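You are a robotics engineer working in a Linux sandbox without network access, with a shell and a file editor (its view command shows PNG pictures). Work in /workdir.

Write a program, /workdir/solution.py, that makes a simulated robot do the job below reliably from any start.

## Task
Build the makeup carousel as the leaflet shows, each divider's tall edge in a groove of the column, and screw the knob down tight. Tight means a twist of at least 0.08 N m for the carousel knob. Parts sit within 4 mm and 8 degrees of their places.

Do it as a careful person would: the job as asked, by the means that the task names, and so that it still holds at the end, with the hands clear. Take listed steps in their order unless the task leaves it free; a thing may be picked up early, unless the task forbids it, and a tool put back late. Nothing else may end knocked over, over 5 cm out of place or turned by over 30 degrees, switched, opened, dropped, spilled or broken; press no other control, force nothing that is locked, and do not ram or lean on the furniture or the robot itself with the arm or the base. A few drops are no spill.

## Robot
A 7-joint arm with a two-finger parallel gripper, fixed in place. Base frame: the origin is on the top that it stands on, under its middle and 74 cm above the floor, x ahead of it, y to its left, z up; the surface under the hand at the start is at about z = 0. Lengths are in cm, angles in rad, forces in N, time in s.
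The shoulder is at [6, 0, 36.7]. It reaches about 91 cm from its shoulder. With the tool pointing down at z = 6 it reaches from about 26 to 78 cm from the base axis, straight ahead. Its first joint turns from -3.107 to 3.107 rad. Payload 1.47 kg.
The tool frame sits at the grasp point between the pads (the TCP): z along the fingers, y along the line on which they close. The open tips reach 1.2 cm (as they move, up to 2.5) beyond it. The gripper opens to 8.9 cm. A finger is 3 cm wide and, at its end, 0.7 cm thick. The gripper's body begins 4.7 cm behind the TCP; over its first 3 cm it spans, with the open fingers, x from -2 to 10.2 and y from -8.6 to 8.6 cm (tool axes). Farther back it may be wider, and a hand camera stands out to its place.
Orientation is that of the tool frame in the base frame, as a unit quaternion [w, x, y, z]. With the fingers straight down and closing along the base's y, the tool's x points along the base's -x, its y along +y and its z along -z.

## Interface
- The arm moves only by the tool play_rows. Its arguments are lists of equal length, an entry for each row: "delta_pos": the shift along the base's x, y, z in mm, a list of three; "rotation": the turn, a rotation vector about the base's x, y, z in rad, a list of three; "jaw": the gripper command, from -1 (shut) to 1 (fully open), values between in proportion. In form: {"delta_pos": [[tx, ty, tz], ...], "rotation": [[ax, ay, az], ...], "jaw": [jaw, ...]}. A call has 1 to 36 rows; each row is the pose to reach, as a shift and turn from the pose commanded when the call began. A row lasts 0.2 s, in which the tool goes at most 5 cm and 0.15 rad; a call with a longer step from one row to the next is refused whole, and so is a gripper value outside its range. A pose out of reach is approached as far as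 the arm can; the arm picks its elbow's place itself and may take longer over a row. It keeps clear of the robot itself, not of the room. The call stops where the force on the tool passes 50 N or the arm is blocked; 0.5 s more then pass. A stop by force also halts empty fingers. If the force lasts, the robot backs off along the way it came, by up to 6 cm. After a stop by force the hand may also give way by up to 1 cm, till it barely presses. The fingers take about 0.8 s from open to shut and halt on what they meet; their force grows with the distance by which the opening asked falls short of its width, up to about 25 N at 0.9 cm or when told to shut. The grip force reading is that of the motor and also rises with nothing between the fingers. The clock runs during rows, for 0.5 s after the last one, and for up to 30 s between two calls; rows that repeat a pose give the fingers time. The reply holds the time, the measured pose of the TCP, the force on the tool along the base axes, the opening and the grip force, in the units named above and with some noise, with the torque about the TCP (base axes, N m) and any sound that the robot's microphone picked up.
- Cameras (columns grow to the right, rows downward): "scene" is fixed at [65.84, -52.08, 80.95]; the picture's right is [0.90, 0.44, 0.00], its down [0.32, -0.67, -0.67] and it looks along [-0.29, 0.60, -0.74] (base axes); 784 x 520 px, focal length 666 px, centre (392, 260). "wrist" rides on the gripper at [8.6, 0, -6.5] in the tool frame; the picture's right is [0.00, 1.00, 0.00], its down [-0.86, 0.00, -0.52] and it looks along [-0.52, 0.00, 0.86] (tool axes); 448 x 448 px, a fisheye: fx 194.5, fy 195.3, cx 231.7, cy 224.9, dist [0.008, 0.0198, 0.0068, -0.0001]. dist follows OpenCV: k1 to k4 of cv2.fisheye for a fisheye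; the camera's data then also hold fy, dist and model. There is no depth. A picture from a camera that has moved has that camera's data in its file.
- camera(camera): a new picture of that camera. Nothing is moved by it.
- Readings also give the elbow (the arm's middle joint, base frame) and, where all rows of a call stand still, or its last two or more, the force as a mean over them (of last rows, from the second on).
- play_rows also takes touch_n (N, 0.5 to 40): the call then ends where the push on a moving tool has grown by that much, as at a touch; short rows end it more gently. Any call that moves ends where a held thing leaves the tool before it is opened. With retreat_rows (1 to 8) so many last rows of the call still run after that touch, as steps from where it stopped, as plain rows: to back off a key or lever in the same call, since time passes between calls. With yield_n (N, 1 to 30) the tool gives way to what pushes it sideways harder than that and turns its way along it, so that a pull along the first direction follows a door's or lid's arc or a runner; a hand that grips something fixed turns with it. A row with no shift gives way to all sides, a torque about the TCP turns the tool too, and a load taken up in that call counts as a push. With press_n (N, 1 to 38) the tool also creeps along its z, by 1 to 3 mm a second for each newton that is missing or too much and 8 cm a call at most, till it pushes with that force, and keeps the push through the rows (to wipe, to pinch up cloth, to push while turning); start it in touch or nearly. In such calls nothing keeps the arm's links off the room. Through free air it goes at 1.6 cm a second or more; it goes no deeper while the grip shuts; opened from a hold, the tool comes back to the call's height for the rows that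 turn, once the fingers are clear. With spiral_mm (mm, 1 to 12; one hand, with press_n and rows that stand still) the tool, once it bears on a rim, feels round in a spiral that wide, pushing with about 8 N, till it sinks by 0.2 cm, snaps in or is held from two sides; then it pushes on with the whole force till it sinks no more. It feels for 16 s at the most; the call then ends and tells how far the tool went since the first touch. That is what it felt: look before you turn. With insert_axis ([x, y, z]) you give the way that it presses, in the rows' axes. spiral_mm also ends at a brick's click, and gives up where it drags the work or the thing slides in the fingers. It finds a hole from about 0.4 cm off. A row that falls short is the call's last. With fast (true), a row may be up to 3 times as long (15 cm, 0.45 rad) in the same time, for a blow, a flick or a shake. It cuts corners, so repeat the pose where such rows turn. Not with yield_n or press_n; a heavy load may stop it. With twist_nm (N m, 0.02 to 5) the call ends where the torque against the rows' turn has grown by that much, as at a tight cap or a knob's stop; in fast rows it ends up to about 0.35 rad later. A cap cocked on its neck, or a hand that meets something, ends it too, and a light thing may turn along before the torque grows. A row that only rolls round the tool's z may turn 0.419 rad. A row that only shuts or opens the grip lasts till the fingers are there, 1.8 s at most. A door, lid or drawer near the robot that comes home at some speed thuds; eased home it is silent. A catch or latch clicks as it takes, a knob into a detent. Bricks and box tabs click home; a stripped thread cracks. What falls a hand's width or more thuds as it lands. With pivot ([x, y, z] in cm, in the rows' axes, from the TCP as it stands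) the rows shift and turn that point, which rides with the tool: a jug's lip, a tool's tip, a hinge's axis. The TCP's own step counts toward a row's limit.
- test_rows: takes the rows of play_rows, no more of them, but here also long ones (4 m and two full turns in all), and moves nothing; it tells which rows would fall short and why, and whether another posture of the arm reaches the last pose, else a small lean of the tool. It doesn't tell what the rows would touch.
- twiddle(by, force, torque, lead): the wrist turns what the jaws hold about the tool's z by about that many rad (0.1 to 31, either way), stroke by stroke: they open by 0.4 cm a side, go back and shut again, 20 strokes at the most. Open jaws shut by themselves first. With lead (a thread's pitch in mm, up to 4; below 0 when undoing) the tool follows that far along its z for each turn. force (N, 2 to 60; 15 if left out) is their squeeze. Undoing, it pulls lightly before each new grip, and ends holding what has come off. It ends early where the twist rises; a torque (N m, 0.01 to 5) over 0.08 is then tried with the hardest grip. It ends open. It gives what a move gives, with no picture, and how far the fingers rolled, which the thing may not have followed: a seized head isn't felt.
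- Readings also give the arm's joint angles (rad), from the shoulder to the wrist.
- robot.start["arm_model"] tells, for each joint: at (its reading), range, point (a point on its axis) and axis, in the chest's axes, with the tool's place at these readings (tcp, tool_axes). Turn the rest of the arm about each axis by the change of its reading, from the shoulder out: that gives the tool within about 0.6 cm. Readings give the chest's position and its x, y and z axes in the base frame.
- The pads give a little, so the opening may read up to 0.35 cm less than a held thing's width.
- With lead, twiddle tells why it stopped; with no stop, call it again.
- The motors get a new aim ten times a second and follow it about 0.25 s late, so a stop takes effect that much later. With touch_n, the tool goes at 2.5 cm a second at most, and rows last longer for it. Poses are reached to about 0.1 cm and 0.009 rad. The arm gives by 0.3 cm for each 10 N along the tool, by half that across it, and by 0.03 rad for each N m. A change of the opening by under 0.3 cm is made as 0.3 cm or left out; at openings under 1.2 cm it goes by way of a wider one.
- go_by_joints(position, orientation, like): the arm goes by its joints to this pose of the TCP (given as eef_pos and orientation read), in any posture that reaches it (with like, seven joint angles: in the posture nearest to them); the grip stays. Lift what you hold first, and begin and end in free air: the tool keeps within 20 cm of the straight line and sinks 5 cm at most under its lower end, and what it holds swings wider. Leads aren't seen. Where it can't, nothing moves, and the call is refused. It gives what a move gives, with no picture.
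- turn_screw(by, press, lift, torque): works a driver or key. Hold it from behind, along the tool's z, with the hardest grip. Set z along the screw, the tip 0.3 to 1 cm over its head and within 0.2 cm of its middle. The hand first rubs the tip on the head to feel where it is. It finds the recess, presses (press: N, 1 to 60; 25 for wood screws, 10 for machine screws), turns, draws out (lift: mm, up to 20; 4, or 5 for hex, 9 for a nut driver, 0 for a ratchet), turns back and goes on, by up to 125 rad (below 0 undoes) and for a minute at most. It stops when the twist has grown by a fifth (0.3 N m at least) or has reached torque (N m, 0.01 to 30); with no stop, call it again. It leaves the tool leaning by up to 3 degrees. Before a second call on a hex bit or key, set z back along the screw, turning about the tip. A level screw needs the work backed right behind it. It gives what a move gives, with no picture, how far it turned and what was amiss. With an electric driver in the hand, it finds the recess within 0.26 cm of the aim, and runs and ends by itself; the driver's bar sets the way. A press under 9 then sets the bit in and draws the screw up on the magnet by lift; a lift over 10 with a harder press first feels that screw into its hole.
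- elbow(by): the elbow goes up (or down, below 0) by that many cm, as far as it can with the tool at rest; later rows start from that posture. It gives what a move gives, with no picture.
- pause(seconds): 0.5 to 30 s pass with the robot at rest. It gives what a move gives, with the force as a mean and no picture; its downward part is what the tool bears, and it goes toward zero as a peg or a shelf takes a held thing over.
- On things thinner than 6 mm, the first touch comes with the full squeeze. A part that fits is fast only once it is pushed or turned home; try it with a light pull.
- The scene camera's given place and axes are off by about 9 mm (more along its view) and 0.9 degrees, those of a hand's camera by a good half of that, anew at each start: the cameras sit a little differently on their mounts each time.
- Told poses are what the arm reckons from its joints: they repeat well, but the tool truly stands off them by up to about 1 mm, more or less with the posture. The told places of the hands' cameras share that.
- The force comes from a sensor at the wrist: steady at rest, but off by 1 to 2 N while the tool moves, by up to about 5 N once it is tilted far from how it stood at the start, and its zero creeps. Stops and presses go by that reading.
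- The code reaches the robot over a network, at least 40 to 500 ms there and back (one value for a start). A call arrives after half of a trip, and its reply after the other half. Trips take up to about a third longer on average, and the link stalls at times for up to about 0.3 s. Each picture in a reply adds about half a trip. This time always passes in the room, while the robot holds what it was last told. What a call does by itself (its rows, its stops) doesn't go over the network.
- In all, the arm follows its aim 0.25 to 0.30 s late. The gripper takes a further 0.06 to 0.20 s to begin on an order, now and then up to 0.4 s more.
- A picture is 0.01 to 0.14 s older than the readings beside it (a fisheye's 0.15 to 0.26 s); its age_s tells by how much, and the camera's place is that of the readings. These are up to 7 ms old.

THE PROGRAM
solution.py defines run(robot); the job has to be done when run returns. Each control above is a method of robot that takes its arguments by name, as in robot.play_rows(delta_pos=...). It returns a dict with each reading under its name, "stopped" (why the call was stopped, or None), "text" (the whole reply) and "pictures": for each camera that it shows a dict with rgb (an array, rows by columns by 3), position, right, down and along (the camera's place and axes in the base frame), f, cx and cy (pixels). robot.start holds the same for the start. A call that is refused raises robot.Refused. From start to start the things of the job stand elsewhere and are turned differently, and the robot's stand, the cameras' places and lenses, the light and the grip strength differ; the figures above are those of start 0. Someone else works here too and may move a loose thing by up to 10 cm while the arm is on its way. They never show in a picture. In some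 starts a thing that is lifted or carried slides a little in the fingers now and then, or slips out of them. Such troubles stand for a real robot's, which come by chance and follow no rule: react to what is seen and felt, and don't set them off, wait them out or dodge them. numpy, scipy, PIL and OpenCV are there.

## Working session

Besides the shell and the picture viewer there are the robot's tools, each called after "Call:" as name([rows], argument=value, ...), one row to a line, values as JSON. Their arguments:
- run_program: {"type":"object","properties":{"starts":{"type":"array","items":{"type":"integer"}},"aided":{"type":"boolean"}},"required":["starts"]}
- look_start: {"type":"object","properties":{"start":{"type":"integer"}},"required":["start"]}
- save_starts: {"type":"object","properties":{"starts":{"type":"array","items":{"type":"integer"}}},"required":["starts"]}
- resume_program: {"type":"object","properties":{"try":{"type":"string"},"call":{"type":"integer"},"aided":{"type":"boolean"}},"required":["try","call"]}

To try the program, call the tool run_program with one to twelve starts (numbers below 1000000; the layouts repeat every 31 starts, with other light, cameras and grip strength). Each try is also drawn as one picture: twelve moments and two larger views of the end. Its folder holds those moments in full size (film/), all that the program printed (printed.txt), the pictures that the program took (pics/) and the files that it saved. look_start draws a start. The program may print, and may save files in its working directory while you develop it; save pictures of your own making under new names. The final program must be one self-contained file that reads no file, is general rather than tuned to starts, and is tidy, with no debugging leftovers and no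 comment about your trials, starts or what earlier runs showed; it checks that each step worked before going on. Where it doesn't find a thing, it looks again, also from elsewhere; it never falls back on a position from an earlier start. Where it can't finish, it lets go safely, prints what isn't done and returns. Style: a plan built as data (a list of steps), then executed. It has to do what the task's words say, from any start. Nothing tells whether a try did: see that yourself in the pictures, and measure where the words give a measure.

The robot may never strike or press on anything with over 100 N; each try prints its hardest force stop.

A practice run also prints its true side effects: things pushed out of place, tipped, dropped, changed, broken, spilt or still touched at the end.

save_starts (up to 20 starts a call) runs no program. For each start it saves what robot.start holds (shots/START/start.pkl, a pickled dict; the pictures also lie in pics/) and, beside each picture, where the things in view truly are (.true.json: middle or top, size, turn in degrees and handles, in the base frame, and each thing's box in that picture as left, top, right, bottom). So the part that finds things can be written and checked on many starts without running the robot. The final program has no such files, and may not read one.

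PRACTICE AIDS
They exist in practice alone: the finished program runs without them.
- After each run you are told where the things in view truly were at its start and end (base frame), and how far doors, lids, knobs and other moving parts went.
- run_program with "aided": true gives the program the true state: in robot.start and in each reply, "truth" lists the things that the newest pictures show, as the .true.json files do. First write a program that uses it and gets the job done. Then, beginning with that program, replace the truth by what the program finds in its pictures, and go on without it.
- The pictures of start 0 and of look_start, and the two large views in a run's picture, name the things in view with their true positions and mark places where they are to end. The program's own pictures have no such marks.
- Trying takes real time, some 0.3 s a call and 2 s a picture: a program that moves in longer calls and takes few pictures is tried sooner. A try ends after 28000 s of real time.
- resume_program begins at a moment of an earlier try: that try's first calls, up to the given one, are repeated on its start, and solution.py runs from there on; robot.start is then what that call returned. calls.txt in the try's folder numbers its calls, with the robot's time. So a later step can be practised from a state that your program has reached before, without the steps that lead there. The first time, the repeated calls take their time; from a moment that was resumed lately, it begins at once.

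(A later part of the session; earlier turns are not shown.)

```bash
cd /workdir && cat src/d_fit.py src/e_search.py
```

```text
# ---------------------------------------------------------------- fitting shapes to pictures

@dataclass
class Edges:
    """Points of a model, and where a picture shows the edges that belong to them."""
    view: View
    points: np.ndarray
    found: np.ndarray
    normals: np.ndarray

    def misfit(self, pose):
        return ((self.view.pixels(pose(self.points)) - self.found) * self.normals).sum(1)


def find_edges(view, image, pose, points, tangents, reach):
    """The steepest outward fall (in a colour image: change) within reach pixels of each point."""
    at = view.pixels(pose(points))
    normals = (view.pixels(pose(points + 0.01 * tangents)) - at)[:, ::-1] * [-1, 1]
    normals /= np.linalg.norm(normals, axis=1, keepdims=True) + 1e-12
    steps = np.arange(-reach - 1, reach + 1.01, 0.25)
    probes = (at[:, None] + steps[:, None] * normals[:, None]).astype(np.float32)
    slope = 4 * ndimage.gaussian_filter1d(cv2.remap(image, probes, None, cv2.INTER_CUBIC), 2, axis=1, order=1)
    slope = np.linalg.norm(slope, axis=2) if image.ndim == 3 else -slope
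    peak = np.argmax(slope[:, 4:-4], axis=1) + 4
    before, top, after = (slope[np.arange(len(at)), peak + k] for k in (-1, 0, 1))
    offset = steps[peak] + 0.125 * (before - after) / np.minimum(before - 2 * top + after, -1e-9)
    good = (top >= np.maximum(before, after)) & (top > max(0.25 * np.percentile(top, 70), 0.006))
    good &= view.sample(view.glare, pose(points)) >= 0
    return Edges(view, points[good], (at + offset[:, None] * normals)[good], normals[good])


def outline(view, part, pose):
    """Points and tangents, in the part's frame, along its silhouette."""
    sights = pose(part.corners) - view.camera.p
    ahead = sights.mean(0) / np.linalg.norm(sights.mean(0))
    right = np.cross(ahead, [0.6, 0.7, 0.39])
    plane = sights @ np.c_[right, np.cross(ahead, right)] / (sights @ ahead)[:, None]
    ring = part.corners[cv2.convexHull(100 * plane.astype(np.float32), clockwise=True, returnPoints=False)[:, 0]]
    sides = np.roll(ring, -1, axis=0) - ring
    lengths = np.linalg.norm(view.pixels(pose(ring + sides)) - view.pixels(pose(ring)), axis=1)
    marks = np.arange(0.5, 80) / 80 * lengths.sum()
    side = np.searchsorted(np.cumsum(lengths), marks)
    share = 1 - (np.cumsum(lengths)[side] - marks) / lengths[side]
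    return ring[side] + share[:, None] * sides[side], sides[side] / np.linalg.norm(sides[side], axis=1)[:, None]


# The ways in which a fitted thing may move: rows of a shift and a turn, in the base's axes.
TUMBLING = np.eye(6)
FLOATING = TUMBLING[[0, 1, 2, 5]]
SLIDING = TUMBLING[[0, 1, 5]]


def fit(gather, pose, reaches, freedom=SLIDING):
    """Moves a pose onto the edges that gather(pose, reach) finds; also gives their share that fits."""
    share = 0.0
    for reach in reaches:
        found = gather(pose, reach)
        if sum(len(edges.points) for edges in found) < 8:
            return pose, 0.0

        def misfit(x):
            moved, blur = pose.moved(x[1:] @ freedom), 0.6 * np.tanh(x[0])
            return np.concatenate([edges.misfit(moved) + blur for edges in found] + [x[:1], 0.2 * x[1:]])

        result = least_squares(misfit, np.zeros(1 + len(freedom)), loss="cauchy", f_scale=0.2 * reach, max_nfev=15)
        pose, share = pose.moved(result.x[1:] @ freedom), np.mean(abs(result.fun) < 0.6)
    return pose, share


def outline_edges(view, part, pose, reach):
    return find_edges(view, view.shade(part), pose, *outline(view, part, pose), reach)


def fit_outline(views, part, pose, freedom=SLIDING, reaches=(8, 4, 2)):
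    return fit(lambda pose, reach: [outline_edges(view, part, pose, reach) for view in views], pose, reaches, freedom)[0]


def likeness(views, part, pose):
    """1 where the part's colour fills its silhouette and ends there, 0 or less where nothing shows."""
    scores = []
    for view in views:
        shape = np.zeros(view.clear.shape, np.uint8)
        corners = view.pixels(pose(outline(view, part, pose)[0]))
        cv2.fillPoly(shape, [np.round(corners * 16).astype(np.int32)], 1, shift=4)
        near, far = (cv2.dilate(shape, np.ones((size, size), np.uint8)) for size in (3, 9))
        body, border = (shape > 0) & view.clear, (far > near) & view.clear
        if body.sum() > 0.4 * shape.sum() and border.any():
            scores.append(view.shade(part)[body].mean() - view.shade(part)[border].mean())
    return np.mean(scores) if scores else 0.0


def rim_edges(view, part, pose, reach):
    """Edges of a round part's top rim, where that stands out against what lies below."""
    points, tangents = circle(part.radius, part.height, 90 if part.radius > 3 else 30)
    if part.colour == "white":
        usable = ((pose.inverse()(view.camera.p) - points) * np.cross(tangents, UP)).sum(1) < 0
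    else:
        usable = ~(view.sample(view.glare, pose(points * [0.95, 0.95, 1])) > 0.5) | (part is not FOOT)
    channel = view.light[..., 1 if part.colour == "gold" else 2].copy()
    return find_edges(view, channel, pose, points[usable], tangents[usable], reach)


def fit_rim(view, part, pose, freedom=SLIDING):
    return fit(lambda pose, reach: [rim_edges(view, part, pose, reach)], pose, (3, 1.5), freedom)


def column_marks():
    """Points and tangents along the column's top rim and the sides of its grooves; one is along x."""
    rim, along_rim = circle(COLUMN.radius, COLUMN.height, 60)
    sides = np.array([(r, y, COLUMN.height) for r in np.linspace(1.05, 1.85, 8) for y in (-0.23, 0.23)])
    points = np.vstack([rim[2:19], sides])
    tangents = np.vstack([along_rim[2:19], np.tile([1.0, 0, 0], (len(sides), 1))])
    turns = [turn(UP * angle).T for angle in GROOVES]
    return np.vstack([points @ each for each in turns]), np.vstack([tangents @ each for each in turns])


def fit_column(view, pose, search=True):
    """The column's exact place and the direction of its grooves, seen from above."""
    spoke = np.array([(r, 0, COLUMN.height) for r in np.linspace(1.1, 1.8, 6)])
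    spokes = np.vstack([spoke @ turn(UP * angle).T for angle in GROOVES])
    if search:
        tries = [pose.moved([0, 0, 0, 0, 0, angle]) for angle in np.arange(-1.05, 1.05, 0.05)]
        pose = min(tries, key=lambda guess: np.nansum(view.sample(view.rgb[..., 1], guess(spokes))))
    return fit(lambda pose, reach: [find_edges(view, view.light, pose, *column_marks(), reach)], pose, (2.5, 1.5, 1.5))


def fit_held(view, part, pose):
    """The column or knob between the fingers, from its top rim and the near side of its lower edge."""
    ahead, beside = view.tool.R[:, 0], view.tool.R[:, 1]
    rim, foot = circle(part.radius, part.height, 48), np.array(circle(part.corners[0, 0], 0))
    foot = foot[:, foot[0] @ pose.R.T @ ahead > 0.6 * part.corners[0, 0]]
    slides = np.array([x * ahead - z * UP for x in np.arange(-0.8, 0.81, 0.07) for z in np.arange(-0.4, 2.4, 0.07)])

    def along(image, points):
        return np.nan_to_num(view.sample(image, pose(points) + slides[:, None])).mean(1)

    gold = ndimage.gaussian_filter(view.shade(part), 1.5)
    slope = np.sqrt(ndimage.gaussian_gradient_magnitude(view.rgb[..., 1], 1.2))
    far = rim[0][rim[0] @ pose.R.T @ ahead < -0.5 * part.radius]
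    score = along(slope, rim[0]) + sum(along(gold, arc * [0.8, 0.8, 1]) - along(gold, arc * [1.2, 1.2, 1])
                                       for arc in (far, foot[0]))
    tipping = [np.r_[np.cross(axis, -UP * part.height), axis] / 10 for axis in (ahead, beside)]

    def gather(pose, reach):
        return [find_edges(view, view.rgb / 255, pose, *rim, min(reach, 2.5)),
                find_edges(view, view.shade(part) if reach > 3 else view.rgb / 255, pose, *foot, reach)]

    freedom = np.vstack([TUMBLING[:3]] + tipping * (part is COLUMN))
    return fit(gather, pose.shifted(slides[score.argmax()]), (8, 3, 1.5), freedom)


def calibrate(views, marks, mount, reaches, trust):
    """The camera mount with which round marks stand at the same places in all views.

    marks: (part, pose, the views that show it); trust: how firmly the given mount is kept.
    Gives the mount, the marks' poses and the share of the edges that fit.
    """
    x = np.r_[mount, np.ravel([[*pose.p[:2], 0] for _, pose, _ in marks])]

    def unpack(x):
        for view in views:
            view.camera = view.told.nudged(x[:6])
        return [Pose([px, py, 0]) for px, py, _ in x[6:].reshape(-1, 3)]

    def misfit(x):
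        gaps = [edges.misfit(pose) + blur for pose, blur, seen in zip(unpack(x), x[8::3], found) for edges in seen]
        return np.concatenate(gaps + [x[8::3], (x[:6] - mount) * trust * [1, 1, 1, 50, 50, 50]])

    for reach in reaches:
        found = [[(outline_edges if reach > 3 else rim_edges)(view, part, pose, reach) for view in seen_in]
                 for (part, _, seen_in), pose in zip(marks, unpack(x))]
        result = least_squares(misfit, x, loss="cauchy", f_scale=0.15 * reach, x_scale="jac", max_nfev=20)
        x = result.x
    for view in views:
        view.use_mount(x[:6])
    return x[:6], unpack(x), np.mean(abs(result.fun) < 0.5)


def find_hole(view, expected):
    """The ray to the middle of the dark hole that lies near the expected point, or None."""
    column, row = np.round(view.pixels(expected)).astype(int)
    grey = view.light.mean(2)
    smooth = ndimage.gaussian_filter(grey, 1.2)
    floor = cv2.morphologyEx(smooth, cv2.MORPH_CLOSE, cv2.getStructuringElement(cv2.MORPH_ELLIPSE, (21, 21)))
    rows, columns = np.indices(grey.shape)
    depth = (1 - smooth / (floor + 1e-4)) * (np.hypot(rows - row, columns - column) < 30)
    depth *= cv2.blur(view.shades["white"], (21, 21)) > 0.5
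    if depth.max() < 0.35:
        return None
    labels, _ = ndimage.label(depth > depth.max() / 2)
    hole = ndimage.binary_dilation(labels == labels.flat[depth.argmax()], iterations=2)
    return view.rays(ndimage.center_of_mass(np.clip(depth - 0.3 * depth.max(), 0, None) * hole)[::-1])



def find_tip(view, pose):
    """The ray to the lower end of a held divider's tall edge, seen against the white dish, or None."""
    across, along = np.arange(-0.9, 0.91, 0.03), np.arange(4, -5, -0.1)
    strip = np.nan_to_num(view.sample(view.blush, pose(np.stack(np.meshgrid([0], across, along), -1)[:, 0])).T)
    strip = np.clip(strip - np.percentile(strip, 20, axis=1, keepdims=True), 0, None)
    strength = ndimage.uniform_filter1d(strip, 13).max(1)
    end = np.argmin(np.convolve(strength, np.repeat([1, -1], 8), "valid")) + 8
    rows = slice(max(end - 35, 0), end - 4)
    if np.median(strength[rows]) < max(0.1, 2 * np.median(strength[end + 4:end + 14])):
        return None
    weights = np.clip(strip[rows] - 0.4 * strip[rows].max(1, keepdims=True), 1e-6, None)
    middle = np.polyfit(along[rows], weights @ across / weights.sum(1), 1)
    return unit(pose([0, np.polyval(middle, along[end]), along[end]]) - view.camera.p)

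# ---------------------------------------------------------------- searching the table

GRID_STEP = 0.4


def table_map(views, part, centre, span, height):
    """A grid over the table, and per view how much each of its points has the part's colour."""
    ticks = np.arange(-span, span, GRID_STEP)
    grid = np.stack(np.meshgrid(ticks + centre[0], ticks + centre[1], [height]), -1)[:, :, 0]
    return grid, np.ma.masked_invalid([view.sample(view.shade(part), grid) for view in views])


def blobs(views, part, centre, span, height):
    """Middle, long direction and area of each patch in which most views see the part's colour."""
    grid, seen = table_map(views, part, centre, span, height)
    agreed = (seen.mean(0).filled(0) > 0.75) & (seen.count(0) >= min(2, len(views)))
    labels, count = ndimage.label(agreed, np.ones((3, 3)))
    for label in range(1, count + 1):
        points = grid[labels == label][:, :2]
        if len(points) >= 5:
            long_way = np.linalg.eigh(np.cov(points.T))[1][:, 1]
            yield points.mean(0), np.arctan2(long_way[1], long_way[0]), len(points) * GRID_STEP ** 2


def round_guesses(views, part, centre, span, base=0.0):
    """Upright poses at the places where a disc of the part's size and colour stands out best."""
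    grid, seen = table_map(views, part, centre, span, base + part.height / 2)
    distance = GRID_STEP * np.hypot(*np.mgrid[-32:33, -32:33])
    body = (distance > part.radius - 4.3) & (distance < 0.9 * part.radius)
    border = (distance > part.radius + 1) & (distance < part.radius + 2.5)
    colour = np.ma.masked_where(seen.count(0) < min(2, len(views)), seen.mean(0))
    score = (cv2.filter2D(colour.filled(0), -1, body / body.sum(), borderType=cv2.BORDER_CONSTANT)
             - cv2.filter2D(colour.filled(0.5), -1, border / border.sum()))
    peaks = (score == ndimage.maximum_filter(score, 9)) & (score > 0.25)
    return [Pose([x, y, base]) for x, y, _ in grid[peaks][np.argsort(-score[peaks])[:6]]]


def divider_guesses(views, centre, span):
    for middle, direction, area in blobs(views, DIVIDER, centre, span, 5.0):
        if area < 25:
            for yaw in (direction, direction + np.pi):
                yield Pose.upright(*middle, SLOT_FLOOR, yaw) @ Pose([-4.1, 0, 0])


def best_matches(views, part, guesses):
    """The guesses, fitted, that look like the part: best first, and one for each place."""
    fitted = [fit_outline(views, part, guess) for guess in guesses]
    matches = []
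    for score, pose in sorted(((likeness(views, part, pose), pose) for pose in fitted), key=lambda pair: -pair[0]):
        if score > 0.45 and all(flat(pose(part.middle) - other(part.middle)) > 3 for other in matches):
            matches.append(pose)
    return matches


def find_leaflet(views, centre, span):
    """Finds the leaflet by its lower edge: white behind it, bare table before it and beside it."""
    grid, seen = table_map(views, LEAFLET, centre, span, 1.0)
    white = (seen.mean(0) - 0.5).filled(0).astype(np.float32)
    y, x = GRID_STEP * np.mgrid[-72:73, -72:73]
    best = (-np.inf, None)
    for yaw in np.arange(0, 2 * np.pi, 0.05):
        behind, beside = x * np.cos(yaw) + y * np.sin(yaw), abs(y * np.cos(yaw) - x * np.sin(yaw))
        face = (beside < 20.5) & (behind > 0.5) & (behind < 4)
        front = (beside < 21) & (behind < -0.5) & (behind > -3)
        ends = (beside > 22) & (beside < 27) & (behind > 0) & (behind < 3)
        kernel = face / face.sum() - 0.6 * front / front.sum() - 0.4 * ends / ends.sum()
        score = cv2.filter2D(white, -1, kernel.astype(np.float32), borderType=cv2.BORDER_CONSTANT)
        if score.max() > best[0]:
            best = (score.max(), Pose.upright(*grid[np.unravel_index(score.argmax(), score.shape)][:2], 0, yaw))
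    return best[1] if best[0] > 0.55 else None



def surface(part, count, random):
    """Points spread over a part's hull, and the hull's normals there."""
    hull = ConvexHull(part.corners)
    faces = part.corners[hull.simplices]
    areas = np.linalg.norm(np.cross(faces[:, 1] - faces[:, 0], faces[:, 2] - faces[:, 0]), axis=1)
    chosen = np.searchsorted(np.cumsum(areas), (np.arange(count) + 0.5) / count * areas.sum())
    return np.einsum("nk,nkj->nj", random.dirichlet([1, 1, 1], count), faces[chosen]), hull.equations[chosen, :3]


def fallen_guesses(views, part, seeds, random):
    """Poses of any attitude, bred from the seed points, whose silhouettes cover the most of the part's colour."""
    points, normals = surface(part, 120, random)
    gains = [np.where(view.clear, view.shade(part) - 0.5, 0).astype(np.float32) for view in views]

    def cover(middles, axes):
        placed = (points - part.middle) @ axes.transpose(0, 2, 1) + middles[:, None]
        total = 0
        for view, gain in zip(views, gains):
            sights = placed - view.camera.p
            areas = abs((sights @ axes * normals).sum(2)) / np.linalg.norm(sights, axis=2) ** 3
            total += (cv2.remap(gain, view.pixels(placed).astype(np.float32), None, cv2.INTER_LINEAR) * areas).sum(1)
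        return total

    def on_table(middles, axes):
        lowest = (axes[:, 2] @ (part.corners - part.middle).T).min(1) + middles[:, 2]
        return middles - np.outer(np.minimum(lowest, 0), UP)

    axes = turn(random.normal(0, 2, (len(seeds), 3)))
    middles = on_table(seeds, axes)
    scores = cover(middles, axes)
    for spread in np.geomspace(1, 0.08, 6):
        for _ in range(25):
            tried_axes = turn(random.normal(0, 0.4 * spread, middles.shape)) @ axes
            tried = on_table(middles + random.normal(0, 0.8 * spread, middles.shape), tried_axes)
            tried_scores = cover(tried, tried_axes)
            better = tried_scores > scores
            middles[better], axes[better], scores[better] = tried[better], tried_axes[better], tried_scores[better]
        best = np.argsort(-scores)[:max(len(scores) // 2, 8)]
        middles, axes, scores = middles[best], axes[best], scores[best]
    return [Pose(middle - each @ part.middle, each) for middle, each in zip(middles, axes)]
```

```bash
cd /workdir && cat src/f_arm.py src/g_room.py src/h_scout.py
```

```text
# ---------------------------------------------------------------- the arm

WRIST_LENGTH, WRIST_OFFSET, WRIST_REACH = 24.7, 7.6, 64.2
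NEAREST_WRIST = 21.5    # from the shoulder's axis
MAX_TWIST = 2.9         # of the tool's x from the direction away from the base


def twist_of(tool):
    return wrap(tool.yaw - bearing(tool.p))


def wrist_of(tool):
    return tool([0, 0, -WRIST_LENGTH])


def overreach(tool):
    """How far a pose lies outside the arm's range: above 0 too far out, below 0 too near."""
    to_shoulder = SHOULDER - wrist_of(tool)
    along = to_shoulder @ tool.R[:, 2]
    across = np.linalg.norm(to_shoulder - along * tool.R[:, 2]) - WRIST_OFFSET
    return max(np.hypot(along, across) - WRIST_REACH, 0) + min(flat(to_shoulder) - NEAREST_WRIST, 0)


def within_reach(tool):
    for _ in range(4):
        tool = tool.shifted(-overreach(tool) * heading(bearing(tool.p)))
    return tool


def blend(start, goal, share):
    return Pose(start.p + share * (goal.p - start.p), turn(share * turn_between(start.R, goal.R)) @ start.R)


def eased(distance, angle, step):
    """Shares of a way, one for each row, that start and end gently."""
    count = int(np.ceil(1.6 * max(distance / step, angle / 0.135, 0.6)))
    return (1 - np.cos(np.pi * np.arange(1, count + 1) / count)) / 2


def line(start, goal, step):
    angle = np.linalg.norm(turn_between(start.R, goal.R))
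    return [blend(start, goal, share) for share in eased(np.linalg.norm(goal.p - start.p), angle, step)]


def crossing(start, goal, height, step):
    """A level way from over one pose to over another that keeps the last joint within its range."""
    twists = np.array([twist_of(start), twist_of(goal)])
    leans = [Pose(axes=turn(-UP * pose.yaw) @ pose.R) for pose in (start, goal)]
    nearest = min(flat(start.p - SHOULDER), flat(goal.p - SHOULDER), 30)
    swing = abs(twists[1] - twists[0]) + 1.3 * abs(wrap(bearing(goal.p) - bearing(start.p)))
    swing += np.linalg.norm(turn_between(leans[0].R, leans[1].R))
    poses = []
    for share in [0, *eased(1.2 * flat(goal.p - start.p), swing, step)]:
        point = start.p + share * (goal.p - start.p)
        point += heading(bearing(point)) * max(nearest - flat(point - SHOULDER), 0)
        axes = turn(UP * (bearing(point) + np.interp(share, [0, 1], twists))) @ blend(*leans, share).R
        poses.append(within_reach(Pose(point, axes).at_height(height)))
    return poses


class Arm:
    """The robot's controls in terms of poses. Rows count from the commanded pose, which is tracked."""

    def __init__(self, robot):
        self.robot = robot
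        self.reading = robot.start
        self.aim = self.pose
        self.jaw = 1.0
        self.mount = np.zeros(6)
        self.told_camera = self.pose.inverse() @ self.view(robot.start).told

    @property
    def pose(self):
        w, x, y, z = self.reading["orientation"]
        return Pose(self.reading["eef_pos"], Rotation.from_quat([x, y, z, w]).as_matrix())

    @property
    def width(self):
        return self.reading["width"]

    @property
    def force(self):
        return np.array(self.reading["wrist_force"])

    @property
    def camera(self):
        """Where the camera sits in the tool's frame."""
        return self.told_camera.nudged(self.mount).p

    @property
    def elbow_swing(self):
        """How far the elbow has wandered sideways from the line to the wrist."""
        return abs((self.reading["elbow"] - SHOULDER) @ heading(bearing(wrist_of(self.pose)) + np.pi / 2))

    def look(self):
        self.play([self.aim])
        return self.view(self.robot.camera(camera="wrist"))

    def view(self, reply):
        return View(reply["pictures"]["wrist"], self.pose, self.width, self.mount)

    def play(self, poses, **options):
        """Runs through the poses, one a row; tells whether the tool got to the last one."""
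        while poses:
            turns = [turn_between(self.aim.R, pose.R) for pose in poses[:36]]
            turns = list(itertools.takewhile(lambda vector: np.linalg.norm(vector) < 3, turns))
            batch, poses = poses[:len(turns)], poses[len(turns):]
            self.reading = self.robot.play_rows(
                delta_pos=[(10 * (pose.p - self.aim.p)).tolist() for pose in batch],
                rotation=[vector.tolist() for vector in turns], jaw=[self.jaw] * len(batch), **options)
            self.aim = batch[-1]
            if self.reading["stopped"] or np.linalg.norm(self.pose.p - self.aim.p) > 1:
                self.take_over(self.reading)
                return False
        return True

    def move(self, goal, step=3.0):
        if not self.play(line(self.aim, goal, step)):
            raise Trouble(f"the arm was stopped ({self.reading['stopped']})")

    def feel(self, shift, force, step=0.4):
        """Goes straight on until it meets that force; tells whether it did."""
        start, goal = self.aim, self.aim.shifted(shift)
        count = int(np.ceil(np.linalg.norm(shift) / step))
        if self.play([blend(start, goal, (row + 1) / count) for row in range(count)], touch_n=force):
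            return False
        on_line = blend(start, goal, (self.pose.p - start.p) @ shift / (shift @ shift))
        if np.linalg.norm(on_line.p - self.pose.p) < 0.3:
            self.aim = on_line
        return True

    def press(self, force):
        """Pushes down, giving way sideways, until the tool sinks no more."""
        for _ in range(5):
            before = self.pose.p[2]
            self.play([self.aim] * 12, press_n=force, yield_n=2, insert_axis=[0, 0, -1])
            self.aim = self.pose
            if self.pose.p[2] > before - 0.4:
                return

    def settle(self, point, target, axes, tolerance=0.025):
        """Brings a point of the tool's frame over a target more exactly than one move does."""
        goal = Pose(target - axes @ point, axes)
        self.move(goal, 1.5)
        for _ in range(8):
            error = (target - self.pose(point)) * [1, 1, 0]
            if flat(error) < tolerance:
                return
            goal = goal.shifted(0.4 * error)
            self.play([goal.shifted(0.3 * UP), goal])

    def open_to(self, width):
        self.jaw = float(np.clip(width / 4.45 - 1, -1, 1))
        self.play([self.aim])

    def jump(self, goal):
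        """Goes by the joints, ending with the elbow straight over the line to the wrist."""
        x, y, z, w = Rotation.from_matrix(goal.R).as_quat()
        posture = [bearing(wrist_of(goal)), 0, 0, 2, 0, 1.2, -twist_of(goal)]
        self.take_over(self.robot.go_by_joints(position=goal.p.tolist(), orientation=[w, x, y, z], like=posture))

    def twiddle(self, **options):
        """Turns what lies between the fingers; tells whether the twist rose to the torque asked for."""
        self.take_over(self.robot.twiddle(**options))
        self.jaw = float(np.clip(self.width / 4.45 - 1, -1, 1))
        return "twist" in (self.reading["stopped"] or "")

    def take_over(self, reading):
        """Goes on from where a call has left the tool."""
        self.reading = reading
        self.aim = self.pose
        if "left the tool" in (reading["stopped"] or ""):
            raise Slipped("it slipped out of the fingers")

# ---------------------------------------------------------------- what stands where

def outside(excess):
    return np.linalg.norm(np.maximum(excess, 0), axis=-1) + np.minimum(excess.max(-1), 0)


def box_gaps(points, low, high):
    return outside(np.maximum(low - points, points - high))


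def cylinder_gaps(points, radius, height):
    return outside(np.c_[np.hypot(points[:, 0], points[:, 1]) - radius, abs(points[:, 2] - height / 2) - height / 2])


@dataclass(eq=False)
class Thing:
    part: Part
    pose: Pose

    @property
    def middle(self):
        return self.pose(self.part.middle)

    @property
    def corners(self):
        return self.pose(self.part.corners)

    @property
    def standing(self):
        return self.pose.R[2, 2] > 1 - 1e-9

    def gaps(self, points):
        """The distance of each point from this thing, below 0 inside it."""
        local, part = self.pose.inverse()(points), self.part
        if part is DIVIDER:
            sides = ConvexHull(part.corners[:, [0, 2]]).equations
            return outside(np.c_[(local[:, [0, 2]] @ sides[:, :2].T + sides[:, 2]).max(1), abs(local[:, 1]) - 0.2])
        if not part.radius:
            return box_gaps(local, part.corners.min(0), part.corners.max(0))
        solid = cylinder_gaps(local, part.corners[:, 0].max(), part.height)
        if part.colour != "white":
            return solid
        return np.maximum(solid, -cylinder_gaps(local - 0.4 * UP, part.radius - 0.3, 20))


class Room:
    """The things that the hand has to keep clear of."""

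    def __init__(self):
        self.leaflet = None
        self.foot = None
        self.block = []
        self.loose = []
        self.built = []     # with poses relative to the foot
        self.places = []    # where things have been seen to stand, so that there is table between them

    def carousel(self):
        return [Thing(FOOT, self.foot)] + [Thing(thing.part, self.foot @ thing.pose) for thing in self.built]

    def add(self, thing):
        self.loose.append(thing)
        self.places.append(thing.middle[:2])
        if thing.part is DIVIDER and thing.standing and thing.pose.p[2] > SLOT_FLOOR / 2:
            self.block.append(Thing(BLOCK, thing.pose))

    def fixture_gaps(self, points):
        """Distances from the robot's stand, the leaflet and the wall behind it."""
        gaps = [box_gaps(points, [-14.3, -13.3, 6.8], [14.3, 22.3, 10.2]), cylinder_gaps(points - [6, 0, 0], 8, 45)]
        if self.leaflet is not None:
            behind, beside, height = self.leaflet.inverse()(points).T
            gaps += [outside(np.c_[0.45 * height - 0.89 * behind, abs(beside) - 21, height - 26.5]), 21 - behind]
        return np.min(gaps, axis=0)

    def gaps(self, points, without=()):
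        """Distances from everything but the things named; FOOT stands for the whole carousel."""
        gaps = [self.fixture_gaps(points)]
        things = [thing for thing in self.loose + self.block if thing not in without]
        if self.foot is not None and FOOT not in without:
            gaps.append(cylinder_gaps(points - self.foot.p, 0.8, ROD_TIP.height))
            things += self.carousel()
        gaps += [thing.gaps(points) - 0.4 * (thing.part is DIVIDER) for thing in things]    # or it slips between points
        return np.min(gaps, axis=0)

    def clearance(self, points, without=()):
        return self.gaps(points, without).min()

    def has_space_for(self, part, pose):
        """Rules out drawings on the leaflet, and pieces of the robot or of other things."""
        others = [thing for thing in self.loose if thing.part is part] + [FOOT] * (part is FOOT)
        return self.clearance(pose([part.middle]), others) > (0.3 if part.colour == "pink" else 1.0)

    def blank_out(self, view, part, point):
        """The view without the things that could be taken for the part, or could hide it at that point."""
        things = self.loose + self.block + self.carousel()[bool(self.built):]
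        reach = np.linalg.norm(point - view.camera.p) - 1.5
        blanked = [thing for thing in things if thing.part.colour == part.colour
                   or thing.part is not LARGE_DISH and np.linalg.norm(thing.middle - view.camera.p) < reach]
        bodies = [thing.corners for thing in blanked]
        if self.leaflet is not None:
            face = np.linspace(np.linspace(*LEAFLET.corners[:2], 7), np.linspace(*LEAFLET.corners[:1:-1], 7), 5)
            bodies += [self.leaflet(face[i:i + 2, j:j + 2].reshape(-1, 3)) for i in range(4) for j in range(6)]
        return view.without(bodies, [thing.corners for thing in things if thing.part is SMALL_DISH and thing not in blanked])

# ---------------------------------------------------------------- moving about and finding things

SURVEY_HEIGHT, SIGHT_HEIGHT = 40.0, 18.5
CLEAR_HEIGHT = ROD_TIP.height + 1.6     # the hand travels above this
CARRY_HEIGHT = CLEAR_HEIGHT + 1.0       # and what it holds above this
COUNTS = {LARGE_DISH: 1, COLUMN: 1, DIVIDER: 3, SMALL_DISH: 1, KNOB: 1}


class Scout:
    """Moves the hand about the table and keeps track of what stands where."""

    def __init__(self, robot):
        self.arm = Arm(robot)
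        self.room = Room()
        self.held = None    # with its pose in the tool's frame
        self.random = np.random.default_rng(0)
        scene = robot.start["pictures"]["scene"]
        self.workplace = scene["position"] - np.array(scene["along"]) * scene["position"][2] / scene["along"][2]

    # -- moving

    def body(self):
        points = hand_points(self.arm.width)
        return points if self.held is None else np.vstack([points, self.held.corners])

    def lifted(self, tool):
        """The pose, raised until the hand and its load are above everything that stands on the table."""
        lack = CLEAR_HEIGHT - tool(self.body())[:, 2].min()
        if self.held is not None:
            lack = max(lack, CARRY_HEIGHT - tool(self.held.corners)[:, 2].min())
        return tool.shifted(max(lack, 0) * UP)

    def cross(self, goal):
        """Up, across at the lowest height that is clear, and down to the goal; tells whether it got there."""
        arm, body, step = self.arm, self.body(), 4.0 if self.held is None else 3.0
        lowest = max(self.lifted(pose).p[2] for pose in (arm.aim, goal))
        for height in np.arange(lowest, max(lowest + 1, 46), 2.5):
            way = crossing(arm.aim, goal, height, step)
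            if min(self.room.clearance(pose(body)) for pose in way) > 1.2:
                break
        rise = line(arm.aim, way[0], step) if way[0].p[2] > arm.aim.p[2] + 0.1 else []
        descent = line(way[-1], goal, step) if np.linalg.norm(way[-1].p - goal.p) > 0.01 else []
        arrived = arm.play(rise + way + descent)
        if arm.reading["stopped"]:
            raise Trouble(f"the arm was stopped on its way ({arm.reading['stopped']})")
        return arrived

    def straighten_arm(self, goal):
        """Brings the elbow back over the line to the wrist, high up in free air short of the goal."""
        gate = self.lifted(goal).shifted(6 * UP)
        gate = self.free_pose(gate.shifted(heading(bearing(gate.p)) * (40 - flat(wrist_of(gate) - SHOULDER))))
        self.cross(gate)
        note("straighten", round(self.arm.elbow_swing, 1))  #dev
        self.arm.jump(gate)

    def travel(self, goal):
        """Goes over everything to above the goal, and feels its way down from there."""
        arm, goal = self.arm, within_reach(goal)
        above = within_reach(self.lifted(goal))
        cramped = flat(wrist_of(goal) - SHOULDER) < 29
        swing = arm.elbow_swing + 10 * np.linalg.norm(turn_between(arm.aim.R, goal.R)) * cramped
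        if swing > (7 if cramped else 16 if self.held is None else 24):
            self.straighten_arm(above)
        if not self.cross(above):
            self.straighten_arm(above)
            if not self.cross(above):
                raise Trouble("the arm does not get there")
        if above.p[2] > goal.p[2] + 0.05 and arm.feel(goal.p - above.p, 5, 0.5):
            raise Trouble("the hand met something on its way down")

    def free_pose(self, pose):
        """The pose, brought within reach and raised until the hand is clear there."""
        body, pose = self.body(), self.lifted(pose)
        while self.room.clearance(within_reach(pose)(body)) < 1.2 and pose.p[2] < SURVEY_HEIGHT:
            pose = pose.shifted(UP)
        return within_reach(pose)

    def sight_pose(self, point, axes, height=SIGHT_HEIGHT):
        """The tool's pose with the camera straight over the point."""
        return self.free_pose(Pose(point - axes @ self.arm.camera, axes).at_height(height))

    def look_from(self, pose):
        self.travel(pose)
        return self.arm.look()

    # -- finding

    def twists(self):
        return np.array([2.1, 0, -2.1]) * np.copysign(1, twist_of(self.arm.aim))

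    def station(self, point, height):
        away = np.clip(flat(point - SHOULDER), 34, 50 if self.room.leaflet is None else 64)
        return (SHOULDER + away * heading(bearing(point))) * [1, 1, 0] + UP * height

    def survey(self, point, height=SURVEY_HEIGHT):
        """Three views from round a point."""
        centre = self.station(point, height)
        yaws = bearing(centre) + self.twists()
        return [self.look_from(self.free_pose(Pose(centre + 4 * heading(yaw), pointing_down(yaw)))) for yaw in yaws]

    def stations(self):
        """Places from which to look over the table, the likeliest first."""
        centre = self.station(self.workplace, 0)
        outward, sideways = heading(bearing(centre)), heading(bearing(centre) + np.pi / 2)
        return [centre + 18 * shift for shift in (0, sideways - outward / 2, -sideways - outward / 2, outward)]

    def spot(self, views, part, span=55, base=0.0):
        """Poses at which these views show the part standing."""
        centre = np.mean([view.tool.p for view in views], axis=0)
        guesses = divider_guesses(views, centre, span) if part is DIVIDER else round_guesses(views, part, centre, span, base)
        return [pose for pose in best_matches(views, part, guesses) if base or self.room.has_space_for(part, pose)]

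    def spot_dividers(self, views):
        """From afar they merge into one pink patch, so that patch gets a survey of its own."""
        centre = np.mean([view.tool.p for view in views], axis=0)
        patches = sorted(blobs(views, DIVIDER, centre, 55, 5.0), key=lambda blob: -blob[2])
        points = [np.r_[middle, 0] for middle, _, _ in patches]
        points = [point for point in points if self.room.has_space_for(DIVIDER, Pose(point))]
        if not points:
            return []
        near = np.mean([point for point in points if flat(point - points[0]) < 13], axis=0)
        return self.spot(self.survey(near, 26), DIVIDER, 25)

    def missing(self):
        known = [thing.part for thing in self.room.loose + self.room.built]
        return [part for part, count in COUNTS.items() if known.count(part) < count]

    def take_stock(self, views):
        """Enters those of the missing parts that the views show."""
        for part in self.missing():
            for pose in (self.spot_dividers(views) if part is DIVIDER else self.spot(views, part))[:COUNTS[part]]:
                if all(flat(pose(part.middle) - thing.middle) > 3 for thing in self.room.loose):
                    self.room.add(Thing(part, pose))

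    def get_bearings(self):
        """Finds the leaflet and the foot, calibrates the camera over the foot and finds the other parts."""
        arm, room = self.arm, self.room
        arm.move(arm.aim.at_height(SURVEY_HEIGHT), 4)
        first = self.station(self.workplace, SURVEY_HEIGHT)
        self.cross(Pose(first, turn(UP * (bearing(first) - bearing(arm.aim.p))) @ arm.aim.R))
        yaw = bearing(first) + self.twists()[0]
        arm.jump(Pose(first + 4 * heading(yaw), pointing_down(yaw)))
        for station in self.stations()[:1] + self.stations():
            arm.mount = np.zeros(6)
            views = self.survey(station)
            room.leaflet = room.leaflet or find_leaflet(views, station, 60)
            feet = self.spot(views, FOOT)
            if feet and self.calibrate(views, feet[0]):
                break
        else:
            raise Trouble("the foot was not found")
        room.places.append(room.foot.p[:2])
        self.take_stock(views)
        for station in [room.foot.p, *self.stations()[1:]]:
            if self.missing():
                self.take_stock(self.survey(station))
        note("stock", [(t.part.name, np.round(t.middle, 1).tolist()) for t in room.loose])  #dev

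    def calibrate(self, views, foot):
        """Works out the camera's mount from the foot, its rod and the dishes; tells whether all agrees."""
        arm, room = self.arm, self.room
        room.foot = foot
        marks = [(FOOT, foot)] + [(part, pose) for part in (LARGE_DISH, SMALL_DISH) for pose in self.spot(views, part)[:1]]
        axes = [pointing_down(bearing(foot.p) + twist) for twist in self.twists()]
        middling = [self.look_from(self.sight_pose(foot.p - 5 * axes[0][:, 0], axes[0], 30)),
                    self.look_from(self.sight_pose(foot.p + 3 * axes[0][:, 0], axes[0], 21))]
        seen = views + middling
        arm.mount, (room.foot, *_), share = calibrate(seen, [(*mark, seen) for mark in marks], arm.mount, (14, 8, 4, 2, 1.5), 0.3)
        note("rough", np.round(arm.mount, 3), share)  #dev
        close = [self.look_from(self.sight_pose(room.foot.p, each)) for each in axes]
        marks = [(FOOT, room.foot, middling + close), (ROD_TIP, room.foot, close)]
        arm.mount, (room.foot, _), share = calibrate(seen + close, marks, arm.mount, (3, 2, 1.5), 1.0)
        note("fine", np.round(arm.mount, 3), share, np.round(room.foot.p, 2))  #dev
        views += middling
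        return share > 0.7 and min(likeness([view], FOOT, room.foot) for view in close) > 0.6

    def spot_fallen(self, views, part, centre, span):
        """(likeness, pose) of the best match for the part, standing or not, that is no other known thing."""
        views = [self.room.blank_out(view, part, centre) for view in views]
        step = span / 45
        points = np.mgrid[-span:span:step, -span:span:step, 0.3:15:step].reshape(3, -1).T + centre * [1, 1, 0]
        seen = np.ma.masked_invalid([view.sample(view.shade(part), points) for view in views])
        points = points[(seen.mean(0).filled(0) > 0.8) & (seen.count(0) >= 2)]
        points = points[self.room.fixture_gaps(points) > 0.3]
        if not len(points):
            return 0.0, None
        guesses = fallen_guesses(views, part, self.random.choice(points, 320), self.random)
        poses = [fit_outline(views, part, guess, TUMBLING, (4, 2, 2)) for guess in guesses]
        standing = self.spot(views, part, span + 8)
        matches = [(likeness(views, part, pose) + 0.03 * (pose in standing), pose) for pose in poses + standing]
        note("matches", [(round(s, 2), np.round(p(part.middle), 1).tolist(), round(p.R[2, 2], 2)) for s, p in sorted(matches, key=lambda m: -m[0])[:3]])  #dev
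        return max(matches, key=lambda match: match[0])

    def search(self, part, last_seen):
        """Looks for a lost part: first round where it was last seen, then all over the table."""
        self.arm.open_to(8.9)
        for station in [last_seen, *self.stations()]:
            score, pose = self.spot_fallen(self.survey(station, 36), part, np.r_[station[:2], 15], 45)
            if score > 0.3:
                middle = pose(part.middle)
                score, pose = self.spot_fallen(self.survey(middle, 22 + middle[2] / 2), part, middle, 12)
                if score > 0.5:
                    return Thing(part, pose.shifted(-UP * min(pose(part.corners)[:, 2].min(), 0)))
        raise Trouble(f"the {part.name} was not found")

    def examine(self, view, thing):
        """The thing's exact pose from a view from above, or None if it isn't there any more."""
        pose = fit_outline([view], thing.part, thing.pose)
        note("examine", thing.part.name, np.round(pose(thing.part.middle) - thing.middle, 2), round(likeness([view], thing.part, pose), 2))  #dev
        if likeness([view], thing.part, pose) < 0.5:
            return None
        if thing.part is DIVIDER or not thing.standing:
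            return pose
        if thing.part is COLUMN:
            exact, share = fit_column(view, pose)
        else:
            exact, share = fit_rim(view, thing.part, pose, FLOATING[:3] if thing.part.colour == "white" else SLIDING)
        note("   exact", np.round(exact.p, 2), np.round(exact.p - pose.p, 2), round(share, 2))  #dev
        return exact.at_height(pose.p[2]) if share > 0.6 and abs(exact.p[2] - pose.p[2]) < 0.6 else None
```

```bash
cd /workdir && cat src/i_hand.py
```

```text
# ---------------------------------------------------------------- taking and putting down

PAD = 1.4                                   # from the TCP to the middle of the shut pads
PITCHES = np.arange(-20, 20) * np.pi / 20
ALL_ROUND = np.arange(28) * np.pi / 14


@dataclass(eq=False)
class Grip:
    """A way to hold a part. The tool's yaws are in the part's frame, and the pads' middle turns with them."""
    part: Part
    yaws: list
    pads: tuple
    opening: float
    width: float
    builds: bool = True     # whether the part can be built in from this grip

    def tool(self, yaw, pitch):
        axes = pointing_down(0, pitch)
        return Pose.upright(0, 0, 0, yaw) @ Pose(self.pads - (PAD - finger_retreat(self.width)) * axes[:, 2], axes)

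    @property
    def advance(self):
        """How far the fingertips move ahead as they close."""
        return finger_retreat(self.opening) - finger_retreat(self.width)


GRIPS = [
    Grip(LARGE_DISH, ALL_ROUND, (0, 9.35, 1.7), 2.4, 0.44),
    Grip(LARGE_DISH, ALL_ROUND, (0, -9.35, 1.7), 2.4, 0.44),
    Grip(COLUMN, ALL_ROUND, (0, 0, 8.1), 5.6, 3.96),
    Grip(COLUMN, ALL_ROUND, (0, 0, 1.9), 5.6, 3.96),
    Grip(DIVIDER, [np.pi], (-3.6, 0, 7.0), 2.2, 0.40),
    Grip(DIVIDER, [0], (3.6, 0, 7.0), 2.2, 0.40, builds=False),
    Grip(DIVIDER, [np.pi / 2], (0, -4.1, 4.0), 8.9, 8.2, builds=False),
    Grip(DIVIDER, [-np.pi / 2], (0, 4.1, 4.0), 8.9, 8.2, builds=False),
    Grip(SMALL_DISH, ALL_ROUND, (0, 5.95, 1.7), 2.4, 0.56),
    Grip(SMALL_DISH, ALL_ROUND, (0, -5.95, 1.7), 2.4, 0.56),
    Grip(KNOB, ALL_ROUND, (0, 0, 2.3), 4.4, 2.96),
]


@dataclass(eq=False)
class Grasp:
    """A grip on a thing as it lies."""
    grip: Grip
    tool: Pose              # in the part's frame
    pitch: float            # of the tool when the part is upright
    final: bool = False     # whether the part is built in from it, or put down first
    grazing: bool = False   # whether the fingertips go right down to what the part lies on


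def way_out(tool):
    """The steepest direction in which the open fingers leave a part."""
    return unit(UP - tool.R[2, 1] * tool.R[:, 1])


def putting_pitch(grasp):
    """The tool's pitch for putting the part down: upright if the hand allows it, else on its side, or None."""
    corners, hand = grasp.tool.inverse()(grasp.grip.part.corners), hand_points(grasp.grip.width)
    for quarter in (0, 1, -1) if grasp.grip.width > 1 else (0,):
        pitch = wrap(grasp.pitch + quarter * np.pi / 2)
        up = pointing_down(0, pitch)[2]
        if -0.8 < pitch < 1.3 and (hand @ up).min() > (corners @ up).min():
            return pitch
    return None


class Handler(Scout):
    """Takes things, keeps track of them in the hand and puts them down."""

    def __init__(self, robot):
        super().__init__(robot)
        self.grasp = None
        self.misses = 0     # failed attempts at the present step

    # -- choosing a grasp

    def conceivable_grasps(self, thing):
        """(cost, grasp) for all that the arm can reach, cheapest first."""
        options = []
        for grip in (grip for grip in GRIPS if grip.part is thing.part):
            for yaw, pitch in itertools.product(grip.yaws, PITCHES):
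                grasp = Grasp(grip, grip.tool(yaw, pitch), pitch)
                tool = thing.pose @ grasp.tool
                lean = np.arctan2(flat(tool.R[:, 2]), -tool.R[2, 2])
                if lean > 1.0 or abs(twist_of(tool)) > MAX_TWIST or overreach(tool) or overreach(tool.shifted(4 * UP)):
                    continue
                grasp.final = grip.builds and abs(pitch) < 0.5 and (thing.standing or thing.part.colour != "gold")
                chance = self.random.uniform(0, 0.3 * self.misses)
                options.append((0.1 * abs(twist_of(tool)) + 3 * lean + 4 * (not grasp.final) + chance, grasp))
        return sorted(options, key=lambda option: option[0])

    def fit_fingers(self, thing, grasp):
        """Draws a grasp back until the fingertips are free; tells whether they still reach the part."""
        tool = thing.pose @ grasp.tool
        back, tip = way_out(tool), finger_points(grasp.grip.opening)[0] + grasp.grip.advance * UP
        tips = tool(np.vstack([tip, tip * [1, -1, 1]]))
        depth = ((tool([0, 0, PAD - finger_retreat(grasp.grip.width)]) - tips) @ back).max()
        for rise in np.arange(0, depth, 0.05):
            points = tips + rise * back
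            if min(self.room.clearance(points, [thing]), thing.gaps(points).min() - 0.15, points[:, 2].min()) > 0.07:
                grasp.tool = thing.pose.inverse() @ tool.shifted(rise * back)
                grasp.grazing = depth - rise < 0.5
                return not grasp.grazing or grasp.grip.width > 8
        return False

    def choose_grasp(self, thing):
        """The grasp that gets on with the job best and leaves the hand the most room."""
        best, best_score = None, -np.inf
        for cost, grasp in self.conceivable_grasps(thing):
            if 3 - cost < best_score:
                break
            if not self.fit_fingers(thing, grasp):
                continue
            tool, hand = thing.pose @ grasp.tool, hand_points(grasp.grip.opening)
            points = np.vstack([tool(hand) + rise * way_out(tool) for rise in (0, 2, 4, 8)])
            room = self.room.clearance(points, [thing])
            pitch = grasp.pitch if grasp.final else putting_pitch(grasp)
            if pitch is not None and min(room, thing.gaps(points).min() - 0.1, points[:, 2].min()) > 0.05:
                score = min(room, 3) - 0.5 / (room + 0.1) - cost - 5 * (abs(pitch - grasp.pitch) > 1) - 0.5 * abs(pitch)
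                if score > best_score:
                    best, best_score = grasp, score
        if best is None:
            raise Trouble(f"there is no way to take the {thing.part.name}")
        note("grasp", thing.part.name, round(best_score, 2), best.grip.pads, round(best.pitch, 2), best.final, best.grazing, "twist", round(twist_of(thing.pose @ best.tool), 2))  #dev
        return best

    # -- taking

    def find(self, part):
        """A loose part of that kind: a fallen one first, else the nearest."""
        things = [thing for thing in self.room.loose if thing.part is part]
        if not things:
            self.room.add(self.search(part, self.room.foot.p))
            return self.room.loose[-1]
        return min(things, key=lambda thing: (thing.standing, thing.pose.p[2], flat(thing.middle - SHOULDER)))

    def find_again(self, thing):
        self.room.loose.remove(thing)
        self.room.add(self.search(thing.part, thing.middle))

    def take(self, part):
        """Ends with the part held so that it can be built in."""
        for _ in range(4):
            if self.held is None:
                self.pick_up(self.find(part))
            if self.grasp.final:
                return
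            self.put_down()
        raise Trouble(f"the {part.name} does not come to stand")

    def pick_up(self, thing):
        """Makes sure of the thing's place from right above, grips it and lifts it."""
        arm, part, grasp = self.arm, thing.part, self.choose_grasp(thing)
        tool = thing.pose @ grasp.tool
        arm.open_to(grasp.grip.opening)
        pose = self.examine(self.look_from(self.sight_pose(thing.middle, tool.R)), thing)
        if pose is None:
            self.find_again(thing)
            raise Trouble(f"the {part.name} was no longer where it had been")
        if part.radius and thing.standing:
            grasp.tool = Pose(axes=pose.R.T @ thing.pose.R) @ grasp.tool
        thing.pose, tool = pose, pose @ grasp.tool
        back = way_out(tool)
        view = self.look_from(tool.shifted(back * (((thing.corners - tool.p) @ back).max() + 4.6)))
        again = fit_outline([view], part, pose)
        note("hover", np.round(again(part.middle) - thing.middle, 2), round(likeness([view], part, pose), 2))  #dev
        if flat(again(part.middle) - thing.middle) > 0.5 or likeness([view], part, pose) < 0.3:
            raise Trouble(f"the {part.name} has moved")
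        self.close_on(thing, grasp)
        arm.move(arm.aim.shifted(2.2 * back), 0.6)
        self.draw_out()

    def close_on(self, thing, grasp):
        arm, part, tool = self.arm, thing.part, thing.pose @ grasp.tool
        back = way_out(tool)
        if arm.feel(tool.p + back * grasp.grazing * 0.6 - arm.aim.p, 4):
            raise Trouble(f"the fingers met something on the way to the {part.name}")
        if grasp.grazing and arm.feel(-1.3 * back, 3, 0.08):
            arm.move(arm.aim.shifted(back * (grasp.grip.advance + 0.05)))
        arm.open_to(0)
        note("gripped", arm.width, np.round(arm.pose.p - tool.p, 2))  #dev
        if abs(arm.width - grasp.grip.width) > 0.25:
            raise Trouble(f"the fingers did not close on the {part.name}")
        error = np.r_[tool.inverse()(arm.pose.p), turn_between(tool.R, arm.pose.R) @ tool.R]
        self.room.loose.remove(thing)
        self.held, self.grasp = Thing(part, grasp.tool.nudged(error * [1, 0, 1, 0, 1, 0]).inverse()), grasp

    def draw_out(self):
        """Moves a part that lay under something sideways until the way up is free."""
        start, body = self.arm.aim, self.body()
        for distance, angle in itertools.product(np.arange(0, 14, 1.5), np.arange(0, 2 * np.pi, np.pi / 8)):
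            goal = start.shifted(distance * heading(angle))
            rising = min(self.room.fixture_gaps(goal.shifted(rise * UP)(body)).min() for rise in range(2, 12, 2))
            if rising > min(1.2, 0.8 + distance) and not overreach(goal) and (
                    not distance or min(self.room.clearance(pose(body)) for pose in line(start, goal, 2)) > 0.3):
                note("draw out", distance, angle)  #dev
                return self.arm.move(goal, 1.5) if distance else None

    # -- holding

    def check_grip(self):
        if abs(self.arm.width - self.grasp.grip.width) > 0.35:
            raise Slipped("it slipped out of the fingers")

    def held_height(self):
        return self.arm.pose(self.held.pose.p)[2]

    # -- putting down

    def free_spot(self, pitch):
        """The tool's pose that rests the held part on a bare patch of the table, within easy reach."""
        room, body = self.room, self.body()
        sides = ConvexHull(room.places, qhull_options="QJ").equations
        rest = -(self.held.corners @ pointing_down(0, pitch)[2]).min()
        best, best_score = None, 0
        for away, angle, twist in itertools.product(range(30, 62, 3), np.arange(-1.2, 1.2, 0.08), (-1.2, 1.2)):
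            angle += bearing(room.foot.p)
            tool = Pose(SHOULDER + away * heading(angle), pointing_down(angle + twist, pitch)).at_height(rest)
            thing = Thing(self.held.part, tool @ self.held.pose)
            beyond = (sides @ np.r_[thing.middle[:2], 1]).max()
            space = min(room.clearance(thing.corners), 9) - 0.5 * max(beyond, 0) - self.random.uniform(0, 0.3 * self.misses)
            if beyond < 4 and space + 4 > best_score and not overreach(tool):
                hand = min(room.clearance(tool.shifted(rise * UP)(body)) for rise in (0, 5, 10))
                score = space + min(hand, 4) - (thing.part is DIVIDER) * max(abs(wrap(thing.pose.yaw + np.pi - angle)) - 2, 0)
                if hand > 1 and score > best_score:
                    best, best_score = tool, score
        if best is None:
            raise Trouble(f"there is no room to put the {self.held.part.name} down")
        note("spot", np.round(best.p, 1), round(best_score, 1), round(pitch, 2))  #dev
        return best

    def put_down(self):
        """Rests the held part on the table, upright if the grasp allows it, to be taken anew."""
        arm, part, pitch = self.arm, self.held.part, putting_pitch(self.grasp)
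        pitch = self.grasp.pitch if pitch is None else pitch
        tool = self.free_spot(pitch)
        self.travel(tool.shifted(3 * UP))
        self.check_grip()
        arm.feel(-3.6 * UP, 2.5, 0.15)
        self.check_grip()
        pose = arm.pose @ self.held.pose
        note("put down", np.round(pose.p, 2), np.round(pose.R[2], 3))  #dev
        if abs(pitch - self.grasp.pitch) < 1:
            pose = Pose.upright(*pose.p[:2], 0, pose.yaw)
        self.room.add(Thing(part, pose))
        self.release()

    def release(self):
        """Opens the fingers and draws them up, clear of the part."""
        arm, self.held = self.arm, None
        arm.open_to(self.grasp.grip.opening)
        arm.move(self.lifted(arm.aim.shifted(4 * UP)), 1.6)
```

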